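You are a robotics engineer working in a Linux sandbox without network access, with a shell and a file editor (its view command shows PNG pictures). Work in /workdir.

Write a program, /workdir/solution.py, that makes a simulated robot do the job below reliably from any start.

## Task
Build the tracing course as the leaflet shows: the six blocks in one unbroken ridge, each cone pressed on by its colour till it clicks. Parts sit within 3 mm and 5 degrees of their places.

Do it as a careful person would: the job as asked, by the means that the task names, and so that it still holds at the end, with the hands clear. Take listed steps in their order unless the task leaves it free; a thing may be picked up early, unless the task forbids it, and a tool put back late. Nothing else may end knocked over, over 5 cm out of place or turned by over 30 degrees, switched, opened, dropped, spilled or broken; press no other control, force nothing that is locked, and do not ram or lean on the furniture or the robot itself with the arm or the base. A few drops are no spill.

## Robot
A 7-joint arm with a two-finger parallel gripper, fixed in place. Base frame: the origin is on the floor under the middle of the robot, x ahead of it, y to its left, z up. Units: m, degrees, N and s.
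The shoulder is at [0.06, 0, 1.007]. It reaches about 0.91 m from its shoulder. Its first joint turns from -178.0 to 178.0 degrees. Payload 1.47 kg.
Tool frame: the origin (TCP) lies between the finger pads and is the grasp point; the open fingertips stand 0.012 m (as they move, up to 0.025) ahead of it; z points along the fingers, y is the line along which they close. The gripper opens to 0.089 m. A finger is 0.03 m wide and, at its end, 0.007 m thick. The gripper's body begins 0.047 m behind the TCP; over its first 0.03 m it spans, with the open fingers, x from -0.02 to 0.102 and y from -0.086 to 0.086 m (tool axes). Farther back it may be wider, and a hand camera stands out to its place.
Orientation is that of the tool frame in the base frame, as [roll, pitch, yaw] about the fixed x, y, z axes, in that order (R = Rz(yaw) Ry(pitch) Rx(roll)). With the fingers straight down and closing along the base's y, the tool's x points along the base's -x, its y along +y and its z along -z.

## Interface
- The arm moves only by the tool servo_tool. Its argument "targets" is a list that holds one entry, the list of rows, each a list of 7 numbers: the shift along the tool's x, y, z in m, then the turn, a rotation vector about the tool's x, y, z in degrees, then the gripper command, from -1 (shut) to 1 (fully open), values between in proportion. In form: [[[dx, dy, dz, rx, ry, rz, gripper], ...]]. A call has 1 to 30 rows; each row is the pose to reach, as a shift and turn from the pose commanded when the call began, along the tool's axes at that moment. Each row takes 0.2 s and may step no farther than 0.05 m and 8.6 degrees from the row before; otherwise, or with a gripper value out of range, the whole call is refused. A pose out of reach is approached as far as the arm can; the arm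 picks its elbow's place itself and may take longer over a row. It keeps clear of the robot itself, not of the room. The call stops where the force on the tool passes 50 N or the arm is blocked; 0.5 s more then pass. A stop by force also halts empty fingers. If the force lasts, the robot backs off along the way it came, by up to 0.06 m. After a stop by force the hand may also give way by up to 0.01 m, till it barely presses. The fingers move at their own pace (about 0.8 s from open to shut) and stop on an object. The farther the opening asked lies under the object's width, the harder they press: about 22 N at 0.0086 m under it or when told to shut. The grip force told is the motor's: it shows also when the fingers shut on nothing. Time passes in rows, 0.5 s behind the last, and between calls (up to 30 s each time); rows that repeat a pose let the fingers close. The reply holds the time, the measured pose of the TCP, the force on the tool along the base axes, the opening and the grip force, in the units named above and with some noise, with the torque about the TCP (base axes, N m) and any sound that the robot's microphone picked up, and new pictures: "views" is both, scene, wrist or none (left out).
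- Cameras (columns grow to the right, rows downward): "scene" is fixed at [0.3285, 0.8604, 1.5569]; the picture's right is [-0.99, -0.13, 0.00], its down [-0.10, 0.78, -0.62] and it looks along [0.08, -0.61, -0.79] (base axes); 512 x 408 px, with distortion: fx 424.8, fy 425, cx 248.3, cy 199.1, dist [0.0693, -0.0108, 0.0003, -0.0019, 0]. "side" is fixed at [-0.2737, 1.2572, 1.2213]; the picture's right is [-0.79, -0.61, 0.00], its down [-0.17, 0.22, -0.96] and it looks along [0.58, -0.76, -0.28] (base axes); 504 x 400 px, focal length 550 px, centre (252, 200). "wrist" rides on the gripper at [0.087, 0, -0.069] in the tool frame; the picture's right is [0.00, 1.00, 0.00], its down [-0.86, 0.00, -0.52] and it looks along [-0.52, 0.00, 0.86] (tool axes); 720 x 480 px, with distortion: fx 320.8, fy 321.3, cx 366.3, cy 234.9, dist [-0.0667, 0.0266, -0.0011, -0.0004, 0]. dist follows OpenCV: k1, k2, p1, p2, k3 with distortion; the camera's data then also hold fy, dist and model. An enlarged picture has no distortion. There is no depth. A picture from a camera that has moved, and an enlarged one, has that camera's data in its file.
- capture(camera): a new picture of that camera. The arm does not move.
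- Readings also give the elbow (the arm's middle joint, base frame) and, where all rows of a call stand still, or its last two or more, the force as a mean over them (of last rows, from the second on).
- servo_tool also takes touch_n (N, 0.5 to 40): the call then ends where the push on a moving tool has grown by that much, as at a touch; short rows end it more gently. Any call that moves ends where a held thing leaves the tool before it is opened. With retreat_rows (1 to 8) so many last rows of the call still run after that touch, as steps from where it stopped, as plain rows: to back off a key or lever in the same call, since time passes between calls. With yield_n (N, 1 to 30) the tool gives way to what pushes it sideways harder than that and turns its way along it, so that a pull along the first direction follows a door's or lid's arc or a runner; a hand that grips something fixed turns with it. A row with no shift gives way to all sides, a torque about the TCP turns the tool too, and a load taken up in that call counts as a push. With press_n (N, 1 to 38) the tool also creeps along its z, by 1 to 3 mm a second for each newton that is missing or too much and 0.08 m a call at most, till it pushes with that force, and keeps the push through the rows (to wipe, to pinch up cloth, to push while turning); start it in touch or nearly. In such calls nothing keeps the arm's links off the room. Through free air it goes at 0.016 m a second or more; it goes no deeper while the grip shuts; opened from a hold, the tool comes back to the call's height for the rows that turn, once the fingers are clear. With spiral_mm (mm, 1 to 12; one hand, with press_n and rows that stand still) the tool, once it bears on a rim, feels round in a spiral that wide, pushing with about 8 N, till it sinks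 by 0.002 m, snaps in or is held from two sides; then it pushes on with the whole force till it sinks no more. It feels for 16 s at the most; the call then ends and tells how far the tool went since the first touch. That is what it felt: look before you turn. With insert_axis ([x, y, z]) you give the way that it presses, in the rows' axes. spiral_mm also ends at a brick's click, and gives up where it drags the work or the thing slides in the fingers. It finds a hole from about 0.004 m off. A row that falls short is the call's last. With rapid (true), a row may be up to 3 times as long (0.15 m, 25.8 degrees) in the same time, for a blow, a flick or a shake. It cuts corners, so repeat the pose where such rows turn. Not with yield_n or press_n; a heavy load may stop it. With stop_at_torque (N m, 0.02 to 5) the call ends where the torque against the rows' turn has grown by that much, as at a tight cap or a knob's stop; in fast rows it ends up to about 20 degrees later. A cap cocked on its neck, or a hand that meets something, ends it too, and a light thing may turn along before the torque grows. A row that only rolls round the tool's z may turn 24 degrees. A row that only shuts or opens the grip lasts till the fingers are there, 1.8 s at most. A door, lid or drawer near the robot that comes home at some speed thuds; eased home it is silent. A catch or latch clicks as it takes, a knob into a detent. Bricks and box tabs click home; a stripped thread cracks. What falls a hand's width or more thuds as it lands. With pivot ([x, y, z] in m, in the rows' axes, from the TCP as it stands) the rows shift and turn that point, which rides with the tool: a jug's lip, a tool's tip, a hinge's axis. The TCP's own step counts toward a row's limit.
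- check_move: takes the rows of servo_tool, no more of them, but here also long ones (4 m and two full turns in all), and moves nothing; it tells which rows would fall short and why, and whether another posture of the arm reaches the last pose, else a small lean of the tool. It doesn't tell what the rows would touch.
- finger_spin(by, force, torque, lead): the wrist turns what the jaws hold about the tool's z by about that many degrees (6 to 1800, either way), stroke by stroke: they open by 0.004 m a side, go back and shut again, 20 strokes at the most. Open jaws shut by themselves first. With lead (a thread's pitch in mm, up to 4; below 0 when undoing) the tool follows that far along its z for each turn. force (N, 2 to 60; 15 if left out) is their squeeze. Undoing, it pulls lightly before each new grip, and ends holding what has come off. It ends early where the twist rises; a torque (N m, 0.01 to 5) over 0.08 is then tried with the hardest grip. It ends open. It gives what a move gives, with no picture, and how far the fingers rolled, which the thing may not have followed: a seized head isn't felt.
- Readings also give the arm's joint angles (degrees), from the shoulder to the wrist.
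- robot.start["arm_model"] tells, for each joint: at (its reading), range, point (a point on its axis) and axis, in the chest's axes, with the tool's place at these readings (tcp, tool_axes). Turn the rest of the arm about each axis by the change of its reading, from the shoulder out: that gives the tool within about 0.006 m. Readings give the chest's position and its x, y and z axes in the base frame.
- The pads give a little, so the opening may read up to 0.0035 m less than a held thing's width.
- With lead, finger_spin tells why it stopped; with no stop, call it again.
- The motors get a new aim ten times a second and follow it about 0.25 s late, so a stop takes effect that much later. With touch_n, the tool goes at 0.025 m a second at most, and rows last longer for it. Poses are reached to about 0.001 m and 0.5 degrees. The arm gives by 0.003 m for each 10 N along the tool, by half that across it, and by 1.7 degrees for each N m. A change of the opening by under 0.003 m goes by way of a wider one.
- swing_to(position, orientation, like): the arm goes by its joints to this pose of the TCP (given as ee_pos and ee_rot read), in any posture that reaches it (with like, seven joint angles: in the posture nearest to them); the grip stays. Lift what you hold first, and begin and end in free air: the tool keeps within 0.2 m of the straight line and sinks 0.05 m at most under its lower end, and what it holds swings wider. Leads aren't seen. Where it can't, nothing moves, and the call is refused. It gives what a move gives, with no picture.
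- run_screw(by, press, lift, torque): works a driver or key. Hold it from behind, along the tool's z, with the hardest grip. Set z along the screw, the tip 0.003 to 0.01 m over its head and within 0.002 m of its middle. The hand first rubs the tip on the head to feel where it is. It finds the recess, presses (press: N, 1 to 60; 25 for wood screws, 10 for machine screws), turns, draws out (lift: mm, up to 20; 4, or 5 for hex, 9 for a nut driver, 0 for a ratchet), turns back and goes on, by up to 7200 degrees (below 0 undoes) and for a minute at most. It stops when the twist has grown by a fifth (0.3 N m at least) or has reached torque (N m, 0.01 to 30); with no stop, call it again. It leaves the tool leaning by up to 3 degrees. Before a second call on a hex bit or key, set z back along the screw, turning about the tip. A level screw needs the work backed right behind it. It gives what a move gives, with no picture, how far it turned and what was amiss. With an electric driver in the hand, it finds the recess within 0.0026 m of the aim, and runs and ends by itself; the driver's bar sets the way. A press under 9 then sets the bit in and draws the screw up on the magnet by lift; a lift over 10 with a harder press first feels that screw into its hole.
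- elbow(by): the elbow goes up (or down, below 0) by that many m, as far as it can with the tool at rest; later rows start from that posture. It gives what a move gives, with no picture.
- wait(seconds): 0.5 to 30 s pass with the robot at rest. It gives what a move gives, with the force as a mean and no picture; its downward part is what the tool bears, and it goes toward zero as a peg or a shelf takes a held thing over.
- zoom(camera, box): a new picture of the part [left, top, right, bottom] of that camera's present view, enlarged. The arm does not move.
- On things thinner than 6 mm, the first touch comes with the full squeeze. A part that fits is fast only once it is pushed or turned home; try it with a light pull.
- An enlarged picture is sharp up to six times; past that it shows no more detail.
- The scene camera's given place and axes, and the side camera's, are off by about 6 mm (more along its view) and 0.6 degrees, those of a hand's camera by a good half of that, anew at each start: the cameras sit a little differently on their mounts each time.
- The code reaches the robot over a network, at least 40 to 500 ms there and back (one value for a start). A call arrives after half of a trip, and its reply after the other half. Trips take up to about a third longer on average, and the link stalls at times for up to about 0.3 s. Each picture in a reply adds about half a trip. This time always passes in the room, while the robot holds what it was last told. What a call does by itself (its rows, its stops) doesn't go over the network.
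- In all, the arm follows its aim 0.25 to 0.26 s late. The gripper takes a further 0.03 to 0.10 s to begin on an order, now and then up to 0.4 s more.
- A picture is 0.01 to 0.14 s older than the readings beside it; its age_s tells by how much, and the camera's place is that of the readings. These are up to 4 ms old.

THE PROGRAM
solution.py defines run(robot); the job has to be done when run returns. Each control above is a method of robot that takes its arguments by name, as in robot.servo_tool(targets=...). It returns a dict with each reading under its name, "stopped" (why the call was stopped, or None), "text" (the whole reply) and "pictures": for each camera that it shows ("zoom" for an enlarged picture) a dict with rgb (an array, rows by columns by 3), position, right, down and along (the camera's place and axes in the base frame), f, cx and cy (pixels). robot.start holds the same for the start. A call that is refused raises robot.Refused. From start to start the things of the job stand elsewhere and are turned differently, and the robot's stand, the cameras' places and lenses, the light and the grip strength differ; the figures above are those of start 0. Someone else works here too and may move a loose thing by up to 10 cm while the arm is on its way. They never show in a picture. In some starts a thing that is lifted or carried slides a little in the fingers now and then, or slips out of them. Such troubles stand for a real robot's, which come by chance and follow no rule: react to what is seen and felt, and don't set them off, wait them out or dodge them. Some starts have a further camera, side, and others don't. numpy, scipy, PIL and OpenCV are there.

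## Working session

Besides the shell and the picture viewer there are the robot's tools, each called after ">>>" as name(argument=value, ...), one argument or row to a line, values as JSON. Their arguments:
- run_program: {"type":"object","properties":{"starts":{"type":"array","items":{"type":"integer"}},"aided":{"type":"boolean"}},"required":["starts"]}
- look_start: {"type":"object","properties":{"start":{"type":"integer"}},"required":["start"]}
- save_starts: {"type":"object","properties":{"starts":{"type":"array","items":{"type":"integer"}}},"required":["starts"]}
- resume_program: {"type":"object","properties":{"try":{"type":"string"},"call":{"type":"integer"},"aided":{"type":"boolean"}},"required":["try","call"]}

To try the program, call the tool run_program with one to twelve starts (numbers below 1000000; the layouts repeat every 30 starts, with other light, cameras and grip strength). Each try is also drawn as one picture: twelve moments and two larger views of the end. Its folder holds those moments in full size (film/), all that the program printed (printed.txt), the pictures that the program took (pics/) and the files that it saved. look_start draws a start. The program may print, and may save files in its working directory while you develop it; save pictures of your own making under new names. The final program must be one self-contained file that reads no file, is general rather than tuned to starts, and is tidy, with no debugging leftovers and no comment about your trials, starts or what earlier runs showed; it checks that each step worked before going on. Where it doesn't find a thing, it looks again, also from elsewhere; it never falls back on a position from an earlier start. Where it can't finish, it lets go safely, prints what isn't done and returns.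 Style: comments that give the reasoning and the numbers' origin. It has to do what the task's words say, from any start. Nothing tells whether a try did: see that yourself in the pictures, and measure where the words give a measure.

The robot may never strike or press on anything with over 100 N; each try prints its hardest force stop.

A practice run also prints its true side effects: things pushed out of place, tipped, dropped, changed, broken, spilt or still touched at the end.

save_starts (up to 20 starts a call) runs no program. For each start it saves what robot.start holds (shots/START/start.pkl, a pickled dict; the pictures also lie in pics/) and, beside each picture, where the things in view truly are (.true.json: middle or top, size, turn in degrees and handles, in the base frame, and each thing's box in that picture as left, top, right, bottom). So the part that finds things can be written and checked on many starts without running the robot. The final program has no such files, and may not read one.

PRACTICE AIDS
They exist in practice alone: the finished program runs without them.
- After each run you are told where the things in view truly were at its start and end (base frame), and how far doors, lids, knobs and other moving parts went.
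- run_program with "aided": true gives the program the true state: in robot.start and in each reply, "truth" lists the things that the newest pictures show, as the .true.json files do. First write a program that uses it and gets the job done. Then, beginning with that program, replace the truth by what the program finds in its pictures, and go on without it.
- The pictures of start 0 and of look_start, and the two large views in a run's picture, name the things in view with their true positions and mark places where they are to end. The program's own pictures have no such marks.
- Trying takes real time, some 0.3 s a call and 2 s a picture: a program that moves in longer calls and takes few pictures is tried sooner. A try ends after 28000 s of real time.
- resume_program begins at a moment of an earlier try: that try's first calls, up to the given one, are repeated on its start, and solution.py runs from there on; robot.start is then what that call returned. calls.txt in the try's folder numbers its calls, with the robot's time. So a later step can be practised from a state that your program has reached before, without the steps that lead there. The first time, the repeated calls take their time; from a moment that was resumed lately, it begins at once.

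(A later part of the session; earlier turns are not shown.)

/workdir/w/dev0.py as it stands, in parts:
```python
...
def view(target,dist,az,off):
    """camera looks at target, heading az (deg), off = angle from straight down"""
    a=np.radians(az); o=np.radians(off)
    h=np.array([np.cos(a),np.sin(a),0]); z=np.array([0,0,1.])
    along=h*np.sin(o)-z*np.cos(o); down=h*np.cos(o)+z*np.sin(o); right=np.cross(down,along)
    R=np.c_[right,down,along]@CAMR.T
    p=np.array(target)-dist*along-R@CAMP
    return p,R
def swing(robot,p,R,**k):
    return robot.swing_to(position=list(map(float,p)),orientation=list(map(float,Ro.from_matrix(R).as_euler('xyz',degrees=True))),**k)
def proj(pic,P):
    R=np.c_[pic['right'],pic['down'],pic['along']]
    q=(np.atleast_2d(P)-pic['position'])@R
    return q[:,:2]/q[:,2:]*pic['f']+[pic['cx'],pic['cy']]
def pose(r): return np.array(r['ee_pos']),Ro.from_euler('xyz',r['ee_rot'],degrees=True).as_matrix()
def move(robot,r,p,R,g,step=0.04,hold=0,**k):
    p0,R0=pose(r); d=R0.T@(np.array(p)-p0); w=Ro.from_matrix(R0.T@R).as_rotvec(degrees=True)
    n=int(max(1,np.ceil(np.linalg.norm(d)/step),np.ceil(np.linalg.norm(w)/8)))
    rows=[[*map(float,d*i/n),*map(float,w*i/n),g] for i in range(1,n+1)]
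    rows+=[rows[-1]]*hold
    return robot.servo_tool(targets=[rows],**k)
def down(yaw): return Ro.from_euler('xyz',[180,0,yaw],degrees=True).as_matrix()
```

>>> run_program(
  starts=[12],
  aided=true,
)

```text
start 12: the program ran to its end; ended at 67 s after 64 calls; force stops 0; side effects: none; picture: runs/006_start12/film.png
truly, at the start (base frame, m): course base middle [0.4, 0.5, 0.763], turned -90.0 degrees; ramp block middle [0.27, 0.387, 0.769], turned 30.0 degrees; arch block middle [0.505, 0.542, 0.775], turned -82.0 degrees; step block middle [0.357, 0.685, 0.765], turned 86.0 degrees; hollow block middle [0.488, 0.31, 0.765], turned 87.0 degrees; peak block middle [0.312, 0.613, 0.781], turned -123.0 degrees; wave block middle [0.51, 0.428, 0.769], turned -18.0 degrees; start cone middle [0.462, 0.65, 0.774], turned 105.0 degrees; finish cone middle [0.231, 0.446, 0.762], turned -179.0 degrees; course kit board middle [0.4, 0.5, 0.746], turned -90.0 degrees
truly, at the end (base frame, m): course base middle [0.4, 0.5, 0.763], turned -90.0 degrees; ramp block middle [0.27, 0.387, 0.769], turned 30.0 degrees; arch block middle [0.505, 0.542, 0.775], turned -82.0 degrees; step block middle [0.357, 0.685, 0.765], turned 86.0 degrees; hollow block middle [0.488, 0.31, 0.765], turned 87.0 degrees; peak block middle [0.312, 0.613, 0.781], turned -123.0 degrees; wave block middle [0.51, 0.428, 0.769], turned -18.0 degrees; start cone middle [0.462, 0.65, 0.774], turned 105.0 degrees; finish cone middle [0.231, 0.446, 0.762], turned -179.0 degrees; course kit board middle [0.4, 0.5, 0.746], turned -90.0 degrees
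arch block refused it found no way there; nothing moved
step block refused it found no way there; nothing moved
peak block refused it found no way there; nothing moved
start cone refused it found no way there; nothing moved
```

```bash
cd /workdir; python3 -c "
import cv2,numpy as np,pickle
D=pickle.load(open('runs/006_start12/D.pkl','rb'))
ims=[]
for n,t,r0,r in D:
    p=r['pictures']['zoom']; im=cv2.resize(p['rgb'][::-1,::-1,::-1],(360,240),interpolation=cv2.INTER_AREA); cv2.putText(im,n+str(len(ims)),(3,15),0,0.5,(255,0,255),1); ims.append(im)
print(r['text'],p['rgb'].shape,p['f'])
while len(ims)%4: ims.append(ims[0]*0)
cv2.imwrite('w/m.png',np.vstack([np.hstack(ims[i:i+4]) for i in range(0,len(ims),4)]))
"
```

```text
5.98 times; it has an f, cx and cy of its own (482, 720, 3) 1919.2
```

View /workdir/w/m.png

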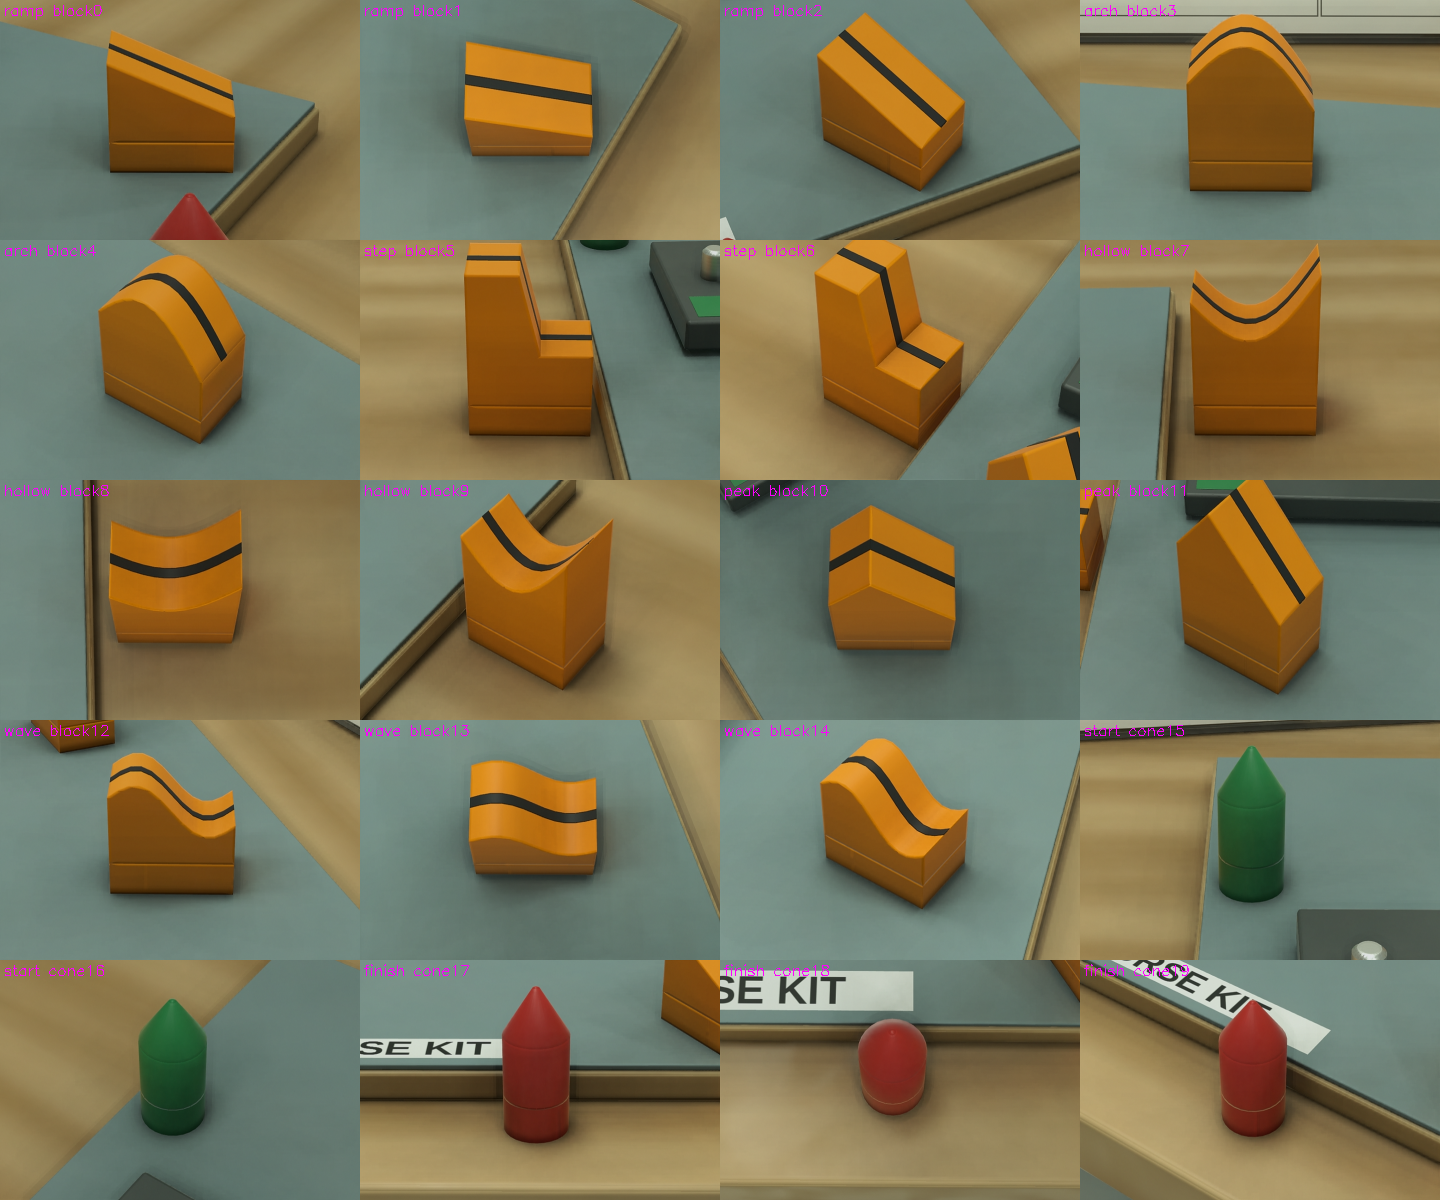

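```bash
cd /workdir; cat > w/rect.py <<'EOF'
import sys; sys.path.insert(0,'w')
from dev0 import *
D=pickle.load(open('runs/006_start12/D.pkl','rb'))
ims=[]
for i in (0,4,5,7,11,12):
    n,t,r0,r=D[i]; p=r['pictures']['zoom']
    Rb=Ro.from_euler('z',t['yaw'],degrees=True).as_matrix(); o=np.array([*t['centre'][:2],t['foot_top_z'][0]])
    s=np.sign((Rb.T@(p['position']-o))[1])
    X,Z=np.meshgrid(np.arange(-240,240)/1e4,np.arange(660,-60,-1)/1e4)
    P=np.c_[X.ravel(),np.full(X.size,s*0.011),Z.ravel()]@Rb.T+o
    uv=proj(p,P).reshape(*X.shape,2).astype(np.float32)
    im=cv2.remap(p['rgb'][:,:,::-1].copy(),uv[...,0],uv[...,1],cv2.INTER_LINEAR)
    im=np.clip(im*1.4,0,255).astype(np.uint8)
    for x in range(40,480,50): cv2.line(im,(x,0),(x,720),(255,255,255) if x==240 else (200,120,120),1)
    for z in range(10,720,50): cv2.line(im,(0,z),(480,z),(200,120,120),1); cv2.putText(im,str((660-z)//10),(0,z),0,0.5,(255,0,0))
    cv2.putText(im,n,(200,15),0,0.6,(255,0,255),2)
    ims.append(im)
cv2.imwrite('w/m.png',np.vstack([np.hstack(ims[:3]),np.hstack(ims[3:])]))
EOF
python3 w/rect.py
```

```text
(no output)
```

View /workdir/w/m.png

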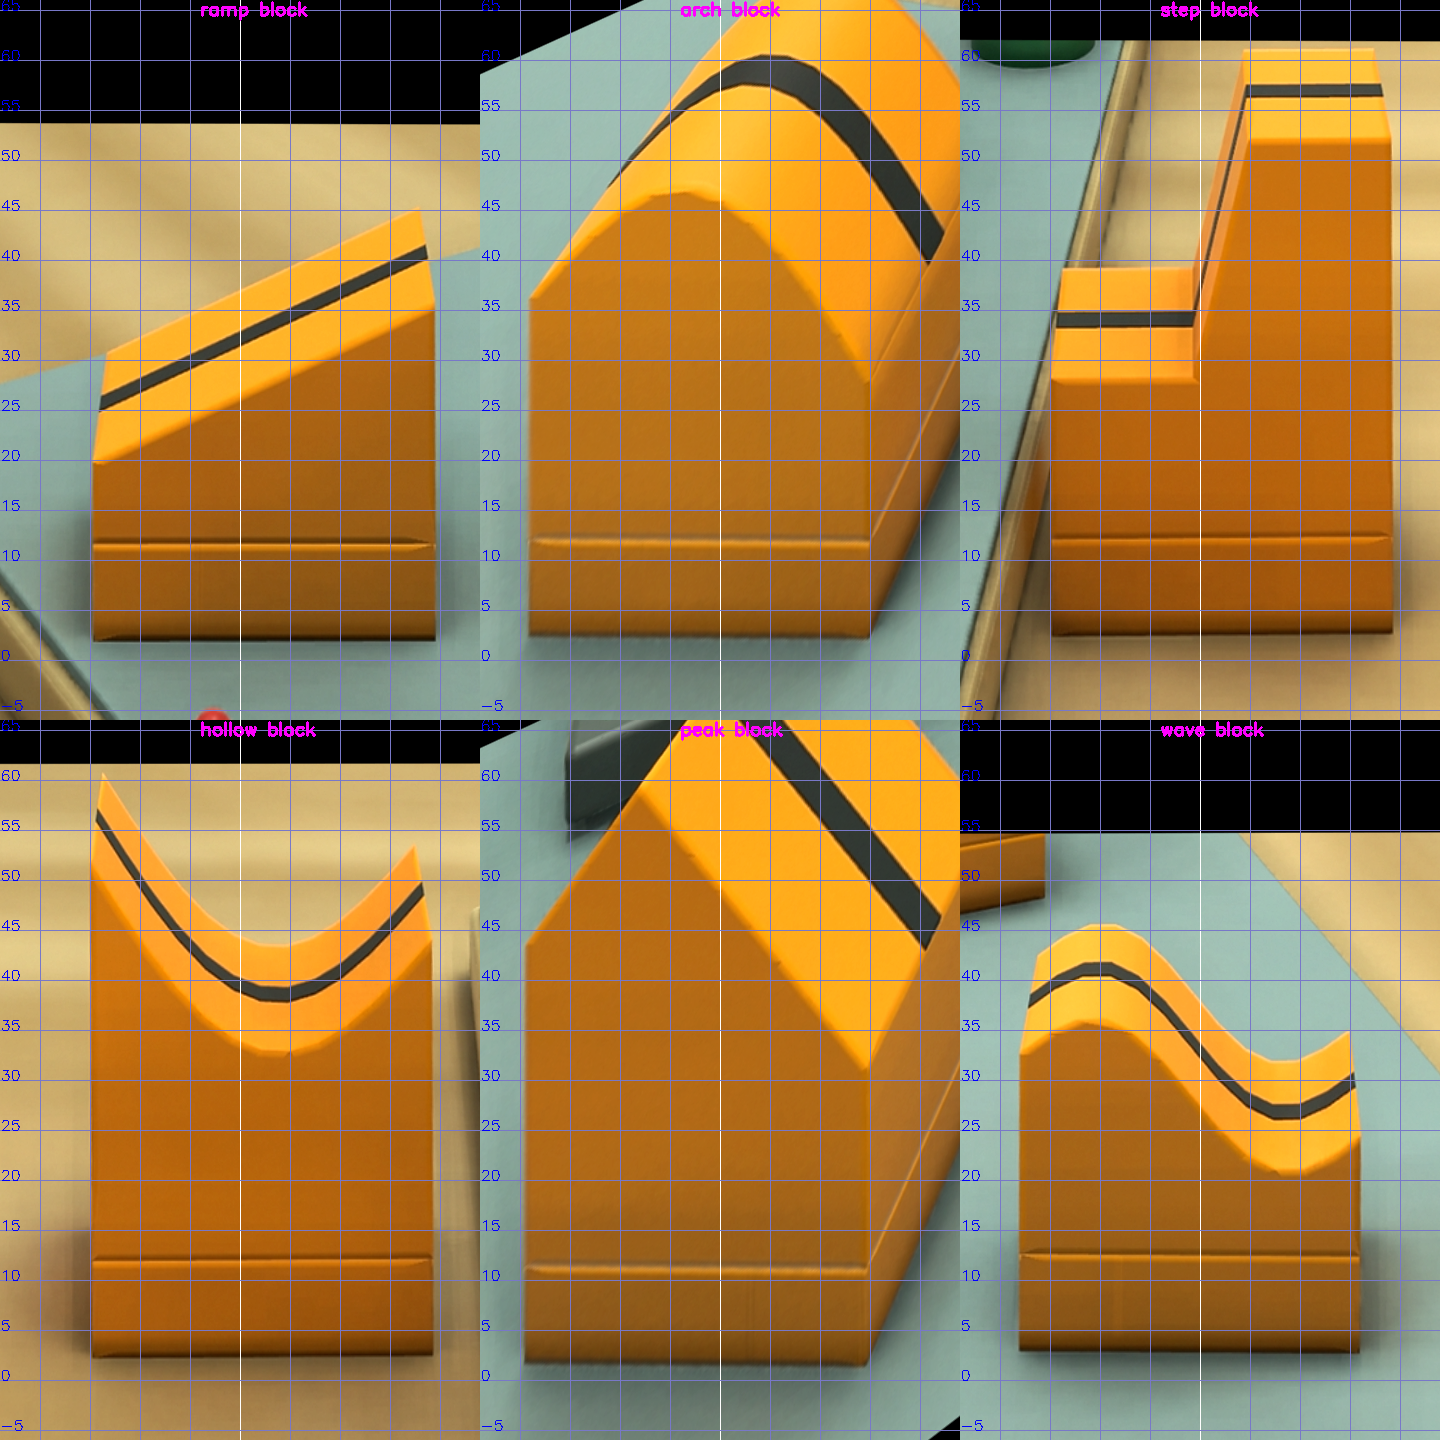

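```bash
cd /workdir; cat w/dev0.py > solution.py; cat >> solution.py <<'EOF'
def zoom_at(robot,pic,P,half):
    uv=proj(pic,P)[0]; 
    return robot.zoom(camera=pic['name'],box=[int(uv[0]-half*1.25),int(uv[1]-half),int(uv[0]+half*1.25),int(uv[1]+half)])
def run(robot):
    T={t['name']:t for t in robot.start['truth']}
    D=[]
    c=np.array([0.4,0.5,0.764])
    for tgt,dist,az,off,half in [(c,0.25,0,0,200),(c+[0,0.11,0],0.22,0,0,60),(c+[0,-0.11,0],0.22,0,0,60),(c+[0,-0.11,0],0.24,0,66,60),(c+[0,-0.11,0],0.24,80,66,60),(c,0.25,90,30,200),(c,0.25,-60,20,200)]:
        p,R=view(tgt,dist,az,off)
        try: r=swing(robot,p,R)
        except robot.Refused as e: print('refused',e); continue
        r0=robot.wait(seconds=0.5)
        r=robot.zoom(camera='wrist',box=[366-half,235-half*2//3,366+half,235+half*2//3])
        D.append(('base',None,r0,r))
    side=dict(robot.start['pictures']['side'],name='side')
    P=np.array([0.4,0.45,0.90])
    a=np.degrees(np.arctan2(*(P-side['position'])[1::-1]))
    print('az',a)
    for yaw,g in ((a+90,1),(a,1),(a,-0.5),(a,-1)):
        r=swing(robot,P,down(yaw)); r0=move(robot,r,P,down(yaw),g,hold=6); print(r0['text'])
        r=zoom_at(robot,side,P+[0,0,0.1],75); D.append(('grip',None,r0,r))
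        r=zoom_at(robot,side,P+[0,0,0.03],34); D.append(('grip',None,r0,r))
    pickle.dump(D,open('D.pkl','wb'))
EOF
```

```text
(no output)
```

>>> run_program(
  starts=[12],
  aided=true,
)

```text
start 12: the program ran to its end; ended at 35 s after 33 calls; force stops 0; side effects: none; picture: runs/007_start12/film.png
truly, at the start (base frame, m): course base middle [0.4, 0.5, 0.763], turned -90.0 degrees; ramp block middle [0.27, 0.387, 0.769], turned 30.0 degrees; arch block middle [0.505, 0.542, 0.775], turned -82.0 degrees; step block middle [0.357, 0.685, 0.765], turned 86.0 degrees; hollow block middle [0.488, 0.31, 0.765], turned 87.0 degrees; peak block middle [0.312, 0.613, 0.781], turned -123.0 degrees; wave block middle [0.51, 0.428, 0.769], turned -18.0 degrees; start cone middle [0.462, 0.65, 0.774], turned 105.0 degrees; finish cone middle [0.231, 0.446, 0.762], turned -179.0 degrees; course kit board middle [0.4, 0.5, 0.746], turned -90.0 degrees
truly, at the end (base frame, m): course base middle [0.4, 0.5, 0.763], turned -90.0 degrees; ramp block middle [0.313, 0.427, 0.769], turned 31.0 degrees; arch block middle [0.505, 0.542, 0.775], turned -82.0 degrees; step block middle [0.357, 0.685, 0.765], turned 86.0 degrees; hollow block middle [0.488, 0.31, 0.765], turned 87.0 degrees; peak block middle [0.312, 0.613, 0.781], turned -123.0 degrees; wave block middle [0.51, 0.428, 0.769], turned -18.0 degrees; start cone middle [0.462, 0.65, 0.774], turned 105.0 degrees; finish cone middle [0.231, 0.446, 0.762], turned -179.0 degrees; course kit board middle [0.4, 0.5, 0.746], turned -90.0 degrees; course leaflet middle [0.71, 0.596, 0.873], turned -81.0 degrees
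refused it found no way there; nothing moved
refused it found no way there; nothing moved
az -56.41249159695384
time_s: 24.2
ee_pos: [0.3992, 0.4501, 0.8993]
ee_rot: [179.9, -0.3, 33.3]
contact_force: [1.2, -0.7, 0.2]
mean force: [-0.17, 0.01, -0.02]
torque: [-0.03, -0.02, 0.01]
finger_gap: 0.0891
grasp_force: 0.1
joint angles: [88.5, 27.1, -41.8, 100.1, 20.2, 60.5, 6.4]
elbow: [0.0973, 0.1667, 1.2531]
joints allow a turn about the tool's z of: [190.0, -190.0]
chest position: [0.0002, 0.0001, 1.007]
chest axes: [[1.0, 0.0, 0.0], [0.0, 1.0, 0.0], [0.0, 0.0, 1.0]]
time_s: 28.8
ee_pos: [0.4002, 0.4498, 0.8999]
ee_rot: [179.7, -0.2, -56.3]
contact_force: [0.1, -0.1, -0.5]
mean force: [-0.02, -0.1, 0.08]
torque: [0.03, 0.0, -0.04]
finger_gap: 0.0891
grasp_force: 0.1
joint angles: [97.1, 32.8, -54.1, 98.5, 29.0, 64.3, 90.5]
elbow: [0.0766, 0.187, 1.2379]
joints allow a turn about the tool's z of: [100.0, -280.0]
chest position: [0.0002, 0.0001, 1.007]
chest axes: [[1.0, 0.0, 0.0], [0.0, 1.0, 0.0], [0.0, 0.0, 1.0]]
time_s: 31.7
ee_pos: [0.4002, 0.4493, 0.9005]
ee_rot: [180.0, -0.3, -56.3]
contact_force: [-0.2, -0.6, -0.1]
mean force: [0.17, -0.07, 0.2]
torque: [-0.03, 0.02, 0.02]
finger_gap: 0.0223
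grasp_force: 0.0
joint angles: [96.2, 31.6, -52.5, 99.0, 27.3, 63.4, 91.5]
elbow: [0.0817, 0.1825, 1.2405]
joints allow a turn about the tool's z of: [100.0, -280.0]
chest position: [0.0002, 0.0001, 1.007]
chest axes: [[1.0, 0.0, 0.0], [0.0, 1.0, 0.0], [0.0, 0.0, 1.0]]
time_s: 34.7
ee_pos: [0.4001, 0.4492, 0.8999]
ee_rot: [179.8, 0.2, -56.4]
contact_force: [-0.2, 0.0, 0.5]
mean force: [-0.15, -0.06, -0.29]
torque: [0.0, 0.02, 0.02]
finger_gap: 0.0001
grasp_force: 19.1
joint angles: [94.0, 30.3, -49.6, 99.2, 25.9, 62.7, 92.3]
elbow: [0.0886, 0.1817, 1.2441]
joints allow a turn about the tool's z of: [100.0, -280.0]
chest position: [0.0002, 0.0001, 1.007]
chest axes: [[1.0, 0.0, 0.0], [0.0, 1.0, 0.0], [0.0, 0.0, 1.0]]
```

```bash
cd /workdir; python3 -c "
import cv2,numpy as np,pickle
D=pickle.load(open('runs/007_start12/D.pkl','rb'))
ims=[cv2.resize(r['pictures']['zoom']['rgb'][::-1,::-1,::-1],(720,480)) for n,t,r0,r in D if n=='base']
while len(ims)%2: ims.append(ims[0]*0)
cv2.imwrite('w/m.png',np.vstack([np.hstack(ims[i:i+2]) for i in range(0,len(ims),2)]))
ims=[cv2.resize(r['pictures']['zoom']['rgb'][:,:,::-1],(500,400)) for n,t,r0,r in D if n=='grip']
ims=[ims[i] for i in (0,2,4,1,3,5)]
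cv2.imwrite('w/m2.png',np.vstack([np.hstack(ims[i:i+3]) for i in range(0,len(ims),3)]))
"
```

```text
(no output)
```

View /workdir/w/m.png

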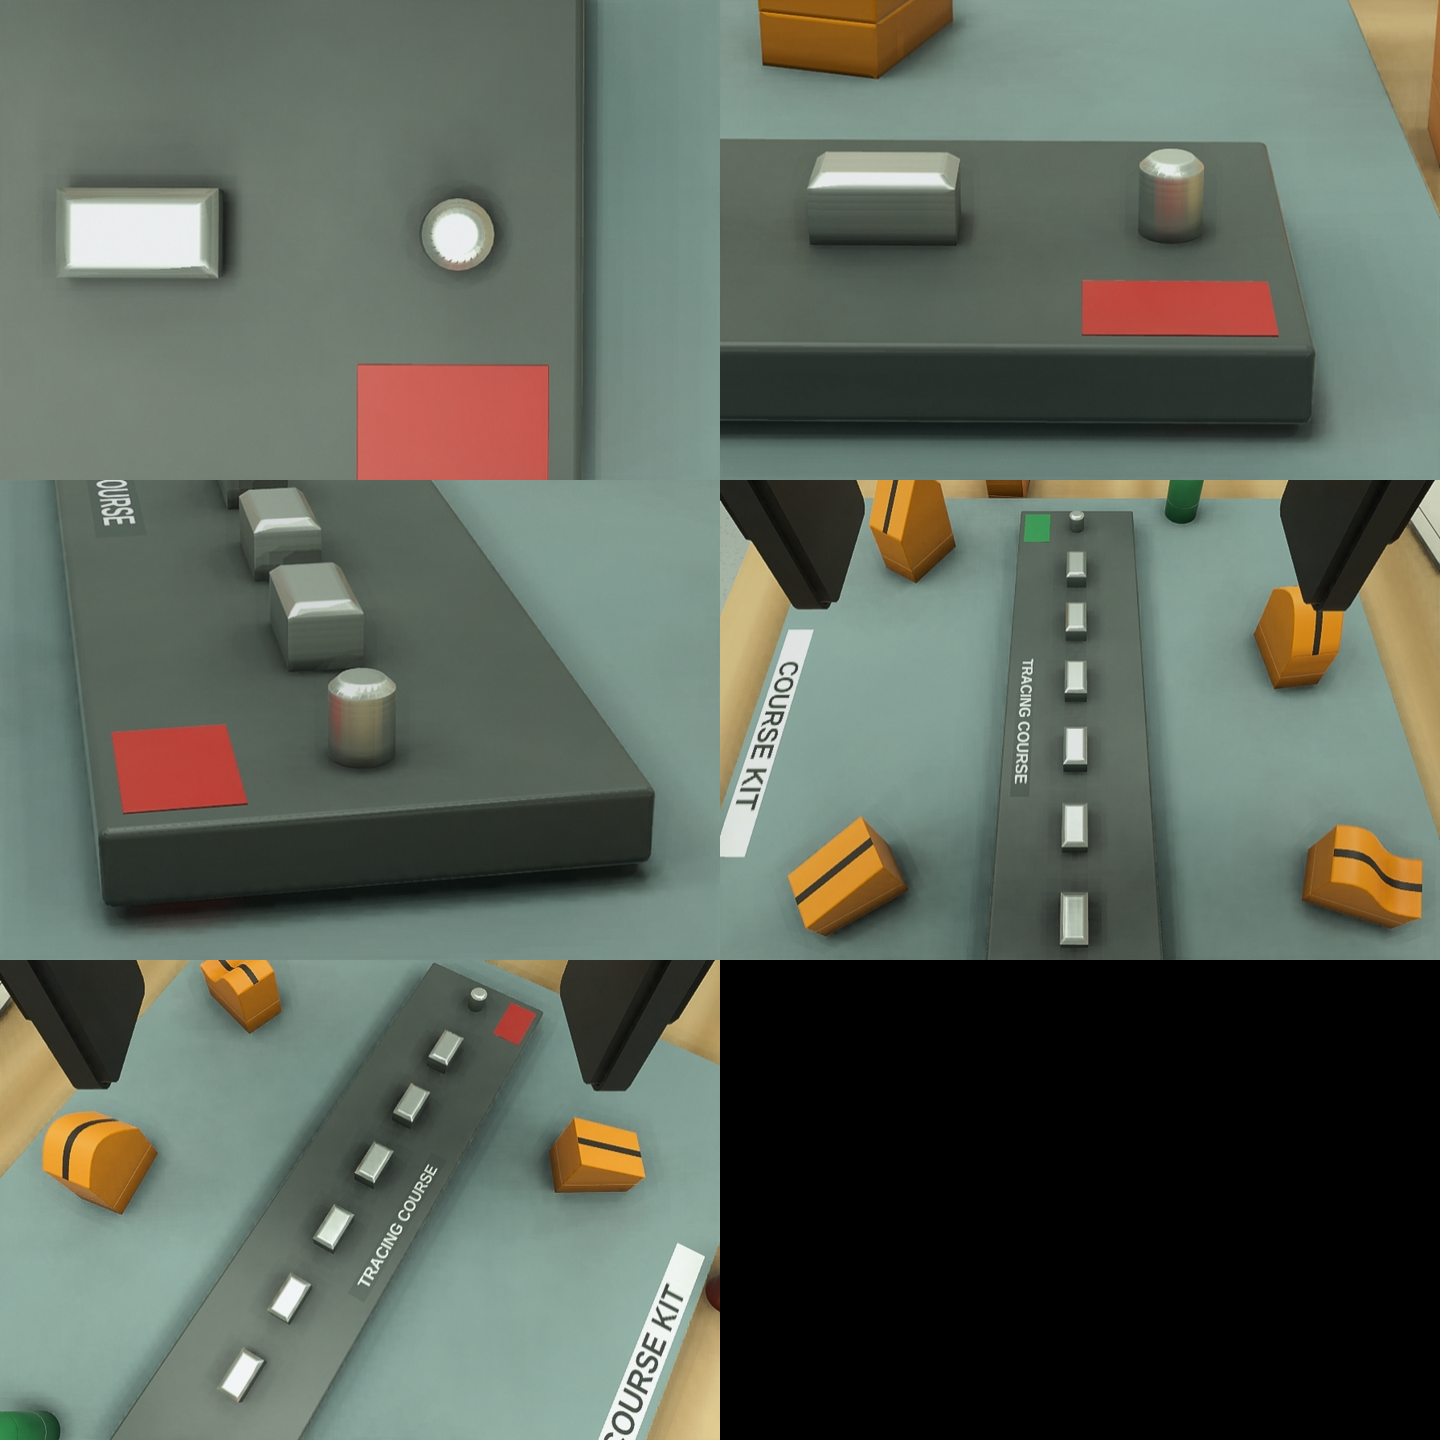

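View /workdir/w/m2.png

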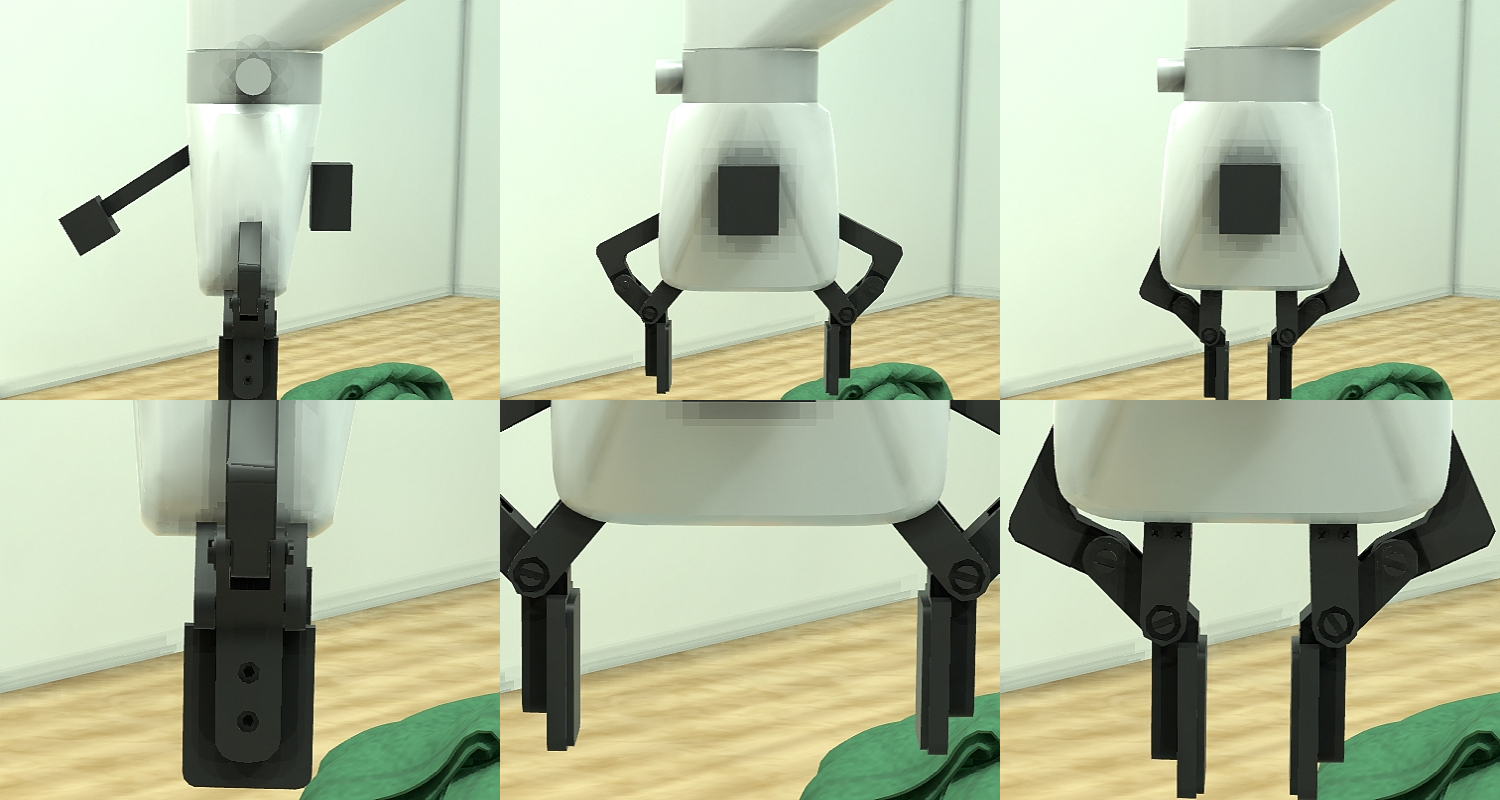

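```bash
cd /workdir; cat > w/rect2.py <<'EOF'
import sys; sys.path.insert(0,'w')
from dev0 import *
D=pickle.load(open('runs/007_start12/D.pkl','rb'))
G=[d for d in D if d[0]=='grip']
ims=[]
for i,ax in ((0,0),(2,1),(4,1)):
    n,t,r0,r=G[i]; p=r['pictures']['zoom']; o,R=pose(r0)
    X,Z=np.meshgrid(np.arange(-260,260)/2e3,np.arange(-440,80)/2e3)
    P=np.zeros((X.size,3)); P[:,ax]=X.ravel(); P[:,2]=Z.ravel()
    uv=proj(p,P@R.T+o).reshape(*X.shape,2).astype(np.float32)
    im=cv2.remap(p['rgb'][:,:,::-1].copy(),uv[...,0],uv[...,1],cv2.INTER_LINEAR)
    p=G[i+1][3]['pictures']['zoom']
    uv=proj(p,P@R.T+o).reshape(*X.shape,2).astype(np.float32)
    im2=cv2.remap(p['rgb'][:,:,::-1].copy(),uv[...,0],uv[...,1],cv2.INTER_LINEAR)
    im=np.where(im2.sum(2,keepdims=True)>0,im2,im)
    im=(255*(im/255.)**0.7).astype(np.uint8)
    for x in range(20,520,40): cv2.line(im,(x,0),(x,720),(0,0,255) if x==260 else (200,120,120),1); cv2.putText(im,str((x-260)//2),(x-10,515),0,0.4,(255,0,0))
    for z in range(0,520,40): cv2.line(im,(0,z),(520,z),(0,0,255) if z==440 else (200,120,120),1); cv2.putText(im,str((z-440)//2),(0,z),0,0.4,(255,0,0))
    ims.append(im)
top=np.hstack(ims)
B=[d for d in D if d[0]=='base']
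out=[top]
for k,zz in ((4,0.764),(3,0.764)):
    p=B[k][3]['pictures']['zoom']
    X,Y=np.meshgrid(np.arange(-780,780)/5e3,np.arange(200,-200,-1)/5e3)
    P=np.c_[0.4+Y.ravel(),0.5-X.ravel(),np.full(X.size,zz)]
    uv=proj(p,P).reshape(*X.shape,2).astype(np.float32)
    im=cv2.remap(p['rgb'][:,:,::-1].copy(),uv[...,0],uv[...,1],cv2.INTER_LINEAR)
    for x in range(30,1560,50): cv2.line(im,(x,0),(x,720),(200,120,120),1); cv2.putText(im,str((x-780)//5),(x-10,395),0,0.4,(255,0,0))
    for z in range(0,400,50): cv2.line(im,(0,z),(1560,z),(200,120,120),1); cv2.putText(im,str((200-z)//5),(0,z),0,0.4,(255,0,0))
    out.append(im)
cv2.imwrite('w/m.png',np.vstack(out))
EOF
python3 w/rect2.py
```

```text
(no output)
```

View /workdir/w/m.png

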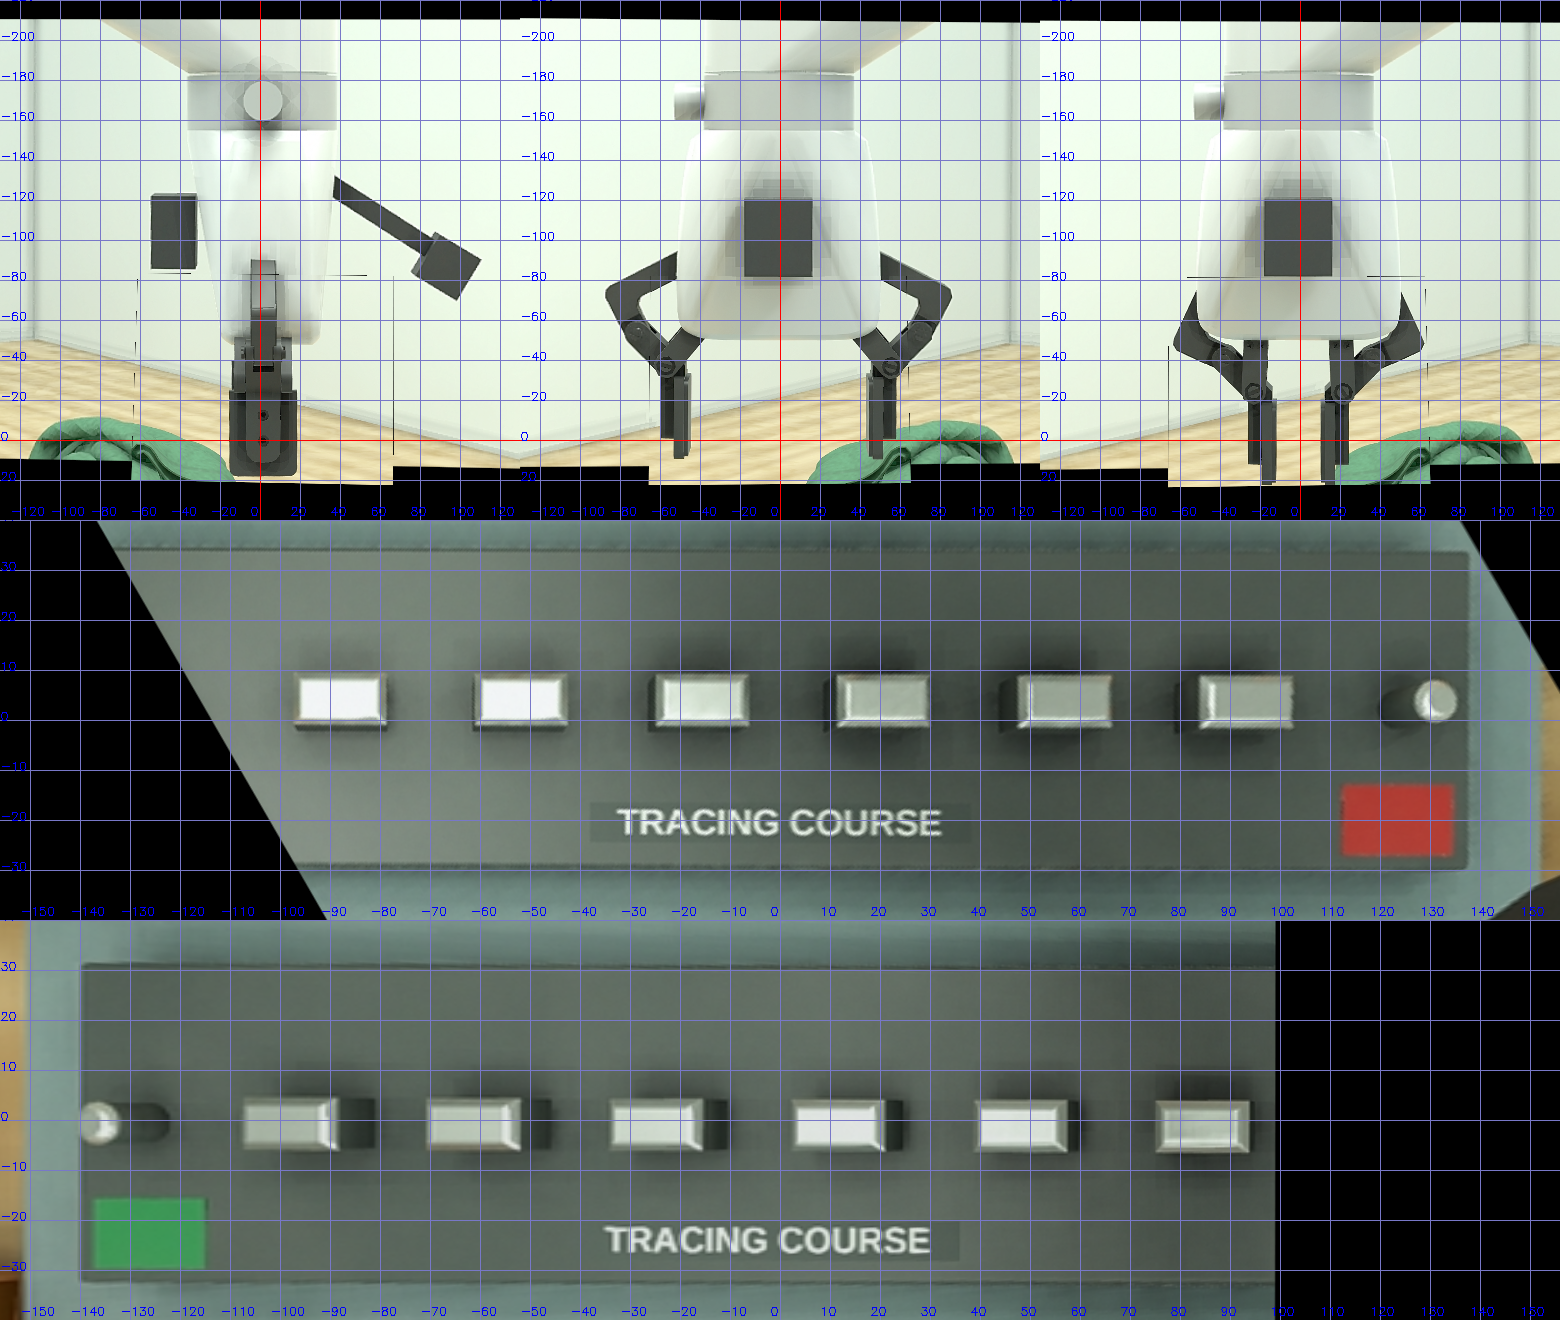

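```bash
cd /workdir; cat w/dev0.py > solution.py; cat >> solution.py <<'EOF'
def G(gap): return gap/0.089*2-1
def brief(tag,r): print(tag,r['time_s'],r['ee_pos'],r['ee_rot'],'F',r['contact_force'],r.get('mean force'),'T',r['torque'],'gap',r['finger_gap'],r['grasp_force'],'stop',r['stopped'],{k:v for k,v in r.items() if k not in ('time_s','ee_pos','ee_rot','contact_force','torque','finger_gap','grasp_force','stopped','text','pictures','truth','joint angles','elbow','chest position','chest axes','mean force') and 'joints allow' not in k})
def run(robot):
    D=[]
    r=robot.start
    c=robot.check_move(targets=[[[0,0,0.1,0,0,0,1],[0,0,0.1,0,0,170,1],[-0.6,0,0.1,0,0,170,1]]]); print({k:v for k,v in c.items() if k!='truth'})
    c=robot.check_move(targets=[[[0,0,0.1,0,0,0,1],[0,0,0.1,0,0,-170,1],[0.15,0.2,0.25,0,0,-170,1]]]); print({k:v for k,v in c.items() if k!='truth'})
    c=robot.check_move(targets=[[[0,0,0.1,0,0,0,1]]]); print({k:v for k,v in c.items() if k!='truth'})
    def go(p,yaw,g,**k):
        nonlocal r
        r=move(robot,r,p,down(yaw),g,**k); return r
    go([0.392,-0.455,0.88],180,G(0.04)); go([0.392,-0.455,0.88],188,G(0.04))
    go([0.392,-0.455,0.752+0.012+0.025],188,G(0.04),hold=1); brief('at arch',r)
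    go(r['ee_pos'],188,-1,hold=4,views='wrist'); brief('closed',r); D.append(r)
    go([0.392,-0.455,0.86],188,-1,hold=2); brief('lifted',r)
    go([0.35+0.0525+0.001,-0.35+0.001,0.86],180,-1)
    go([0.35+0.0525+0.001,-0.35+0.001,0.764+0.037+0.014],180,-1,hold=2,views='wrist'); brief('hover',r); D.append(r)
    D.append(robot.zoom(camera='wrist',box=[246,190,486,350]))
    go([0.35+0.0525+0.001,-0.35+0.001,0.764+0.037-0.004],180,-1,step=0.003,touch_n=6,views='wrist'); brief('insert',r); print(r['text']); D.append(r)
    go(r['ee_pos'],180,G(0.035),hold=3); brief('open',r)
    go([0.35+0.0525,-0.35,0.88],180,G(0.035),views='wrist'); D.append(r)
    go([0.459,-0.438,0.88],180,G(0.04)); go([0.459,-0.438,0.752+0.012+0.025],180,G(0.04),hold=1)
    go(r['ee_pos'],180,-1,hold=4); brief('closed',r)
    go([0.459,-0.438,0.86],180,-1); go([0.474,-0.35,0.86],180,-1)
    go([0.474,-0.35,0.764+0.037+0.014],180,-1,hold=2,views='wrist'); brief('hover',r); D.append(r)
    for i in range(16):
        go([0.474,-0.35,0.764+0.037+0.010-0.0013*i],180,-1,hold=2); brief('press',r)
    go(r['ee_pos'],180,G(0.035),hold=3); brief('open',r)
    go([0.474,-0.35,0.88],180,1,views='wrist'); D.append(r)
    go([0.33,-0.35,0.88],180,1); go([0.33,-0.35,0.752+0.003+0.019],180,1,step=0.02,hold=2); brief('at base',r)
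    go(r['ee_pos'],180,-1,hold=4); brief('closed',r)
    go([0.33,-0.35,0.86],180,-1,step=0.01,hold=3,views='wrist'); brief('lifted',r); D.append(r)
    go([0.40,-0.35,0.86],180,-1,step=0.01); go([0.40,-0.35,0.76],180,-1,step=0.01,touch_n=5); brief('set',r)
    go(r['ee_pos'],180,1,hold=3); go([0.40,-0.35,0.95],180,1,views='wrist'); D.append(r)
    pickle.dump(D,open('D.pkl','wb'))
EOF
```

```text
(no output)
```

>>> run_program(
  starts=[4],
  aided=true,
)

```text
start 4: the program ran to its end; ended at 63 s after 46 calls; force stops 0; side effects: none; picture: runs/008_start4/film.png
truly, at the start (base frame, m): course base middle [0.35, -0.35, 0.763], turned -180.0 degrees; ramp block middle [0.159, -0.312, 0.751], turned -93.0 degrees; arch block middle [0.392, -0.455, 0.775], turned -172.0 degrees; step block middle [0.572, -0.335, 0.751], turned 131.0 degrees; hollow block middle [0.162, -0.487, 0.77], turned 177.0 degrees; peak block middle [0.392, -0.242, 0.781], turned 6.0 degrees; wave block middle [0.254, -0.492, 0.769], turned -60.0 degrees; start cone middle [0.459, -0.438, 0.774], turned 97.0 degrees; finish cone middle [0.316, -0.2, 0.774], turned 0.0 degrees; course kit board middle [0.35, -0.35, 0.746], turned -180.0 degrees
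truly, at the end (base frame, m): course base middle [0.413, -0.354, 0.762], turned -179.0 degrees; ramp block middle [0.159, -0.312, 0.751], turned -93.0 degrees; arch block middle [0.466, -0.353, 0.785], turned -179.0 degrees; step block middle [0.583, -0.334, 0.751], turned 135.0 degrees; hollow block middle [0.162, -0.486, 0.77], turned 177.0 degrees; peak block middle [0.393, -0.243, 0.781], turned 6.0 degrees; wave block middle [0.255, -0.492, 0.769], turned -61.0 degrees; start cone middle [0.536, -0.351, 0.784], turned 104.0 degrees; finish cone middle [0.317, -0.2, 0.774], turned -1.0 degrees; course kit board middle [0.351, -0.35, 0.746], turned 180.0 degrees; course leaflet middle [0.428, -0.655, 0.873], turned -175.0 degrees; yellow plug middle [0.727, -0.427, 0.746], turned -101.0 degrees; yellow plug middle [0.727, -0.462, 0.746], turned -132.0 degrees; red plug middle [0.727, -0.498, 0.746], turned -174.0 degrees; red plug middle [0.727, -0.532, 0.746], turned -94.0 degrees; white plug middle [0.727, -0.568, 0.746], turned -154.0 degrees
8] F [1.9, 0.2, 22.8] [2.28, 0.8, 23.71] T [0.1, 0.04, 0.03] gap 0.0188 25.6 stop None {}
press 34.1 [0.4709, -0.3502, 0.7948] [179.8, -0.6, 179.9] F [2.6, -1.1, 13.4] [3.59, -1.46, 15.2] T [-0.01, -0.05, 0.01] gap 0.0187 25.7 stop None {'heard': 'snap'}
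press 35.3 [0.4709, -0.3501, 0.7948] [179.9, -0.4, -180.0] F [2.6, -4.4, 4.7] [2.24, -3.77, 6.25] T [-0.13, 0.04, 0.02] gap 0.0187 25.7 stop None {}
press 36.6 [0.4711, -0.3493, 0.7949] [179.8, -0.6, 179.9] F [-0.1, -4.9, -1.1] [-0.08, -5.0, -0.68] T [-0.21, -0.06, 0.01] gap 0.0187 25.8 stop None {}
press 37.8 [0.4711, -0.3471, 0.7949] [179.8, -0.3, 179.8] F [-3.3, -2.5, -4.2] [-3.01, -2.72, -3.8] T [-0.1, 0.13, -0.02] gap 0.0187 25.7 stop None {}
press 39.0 [0.4718, -0.3478, 0.7949] [179.6, -0.5, -179.9] F [-8.1, 2.5, -1.9] [-7.37, 2.45, -2.38] T [-0.1, 0.13, -0.05] gap 0.0187 25.8 stop None {}
press 40.2 [0.4738, -0.3495, 0.7962] [179.6, 0.1, 180.0] F [-7.4, 4.4, -1.3] [-7.02, 3.59, -1.28] T [0.1, 0.22, 0.01] gap 0.0187 25.5 stop None {'heard': 'pop'}
press 41.4 [0.4747, -0.3502, 0.7958] [179.9, -0.1, -179.8] F [-9.0, 4.2, 3.1] [-9.4, 5.11, 3.05] T [0.16, 0.26, 0.01] gap 0.0187 25.2 stop None {}
press 42.6 [0.4739, -0.3499, 0.7947] [-179.8, 0.1, -179.9] F [-10.3, 6.2, 7.2] [-10.88, 5.54, 7.39] T [0.23, 0.3, 0.04] gap 0.0187 25.6 stop None {'heard': 'snap'}
press 43.8 [0.4743, -0.3502, 0.7946] [-179.9, 0.1, 179.9] F [-12.9, 7.4, 11.3] [-13.41, 7.76, 12.29] T [0.23, 0.27, -0.01] gap 0.0187 26.0 stop None {}
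open 45.6 [0.48, -0.3521, 0.7918] [-179.6, 0.5, 179.9] F [0.2, 0.2, 0.2] [-0.04, -0.08, -0.06] T [0.0, 0.0, 0.01] gap 0.0348 0.1 stop None {}
at base 50.6 [0.3312, -0.3488, 0.7737] [179.9, -0.3, 179.6] F [0.1, 0.4, -0.4] [0.32, -0.11, -0.23] T [0.01, -0.03, -0.02] gap 0.0889 0.1 stop None {}
closed 52.3 [0.3312, -0.3497, 0.7738] [-179.9, 0.1, 180.0] F [0.0, 0.8, 0.0] [0.53, 0.49, 0.86] T [-0.25, -0.19, -0.01] gap 0.064 25.7 stop None {}
lifted 55.4 [0.3294, -0.3501, 0.8596] [-179.8, -0.4, -180.0] F [-1.0, 1.0, -14.8] [-0.29, -0.07, -14.7] T [0.02, 0.25, 0.0] gap 0.064 26.0 stop None {}
set 59.9 [0.3994, -0.3516, 0.8326] [179.5, 0.2, 180.0] F [0.9, -0.4, -12.9] None T [0.0, 0.05, 0.07] gap 0.064 25.7 stop stopped in row 4: the force on the tool changed by as much as was asked; the commanded pose now lies on the row's line, as far along as the tool got {'stopped in row 4': "the force on the tool changed by as much as was asked; the commanded pose now lies on the row's line, as far along as the tool got"}
```

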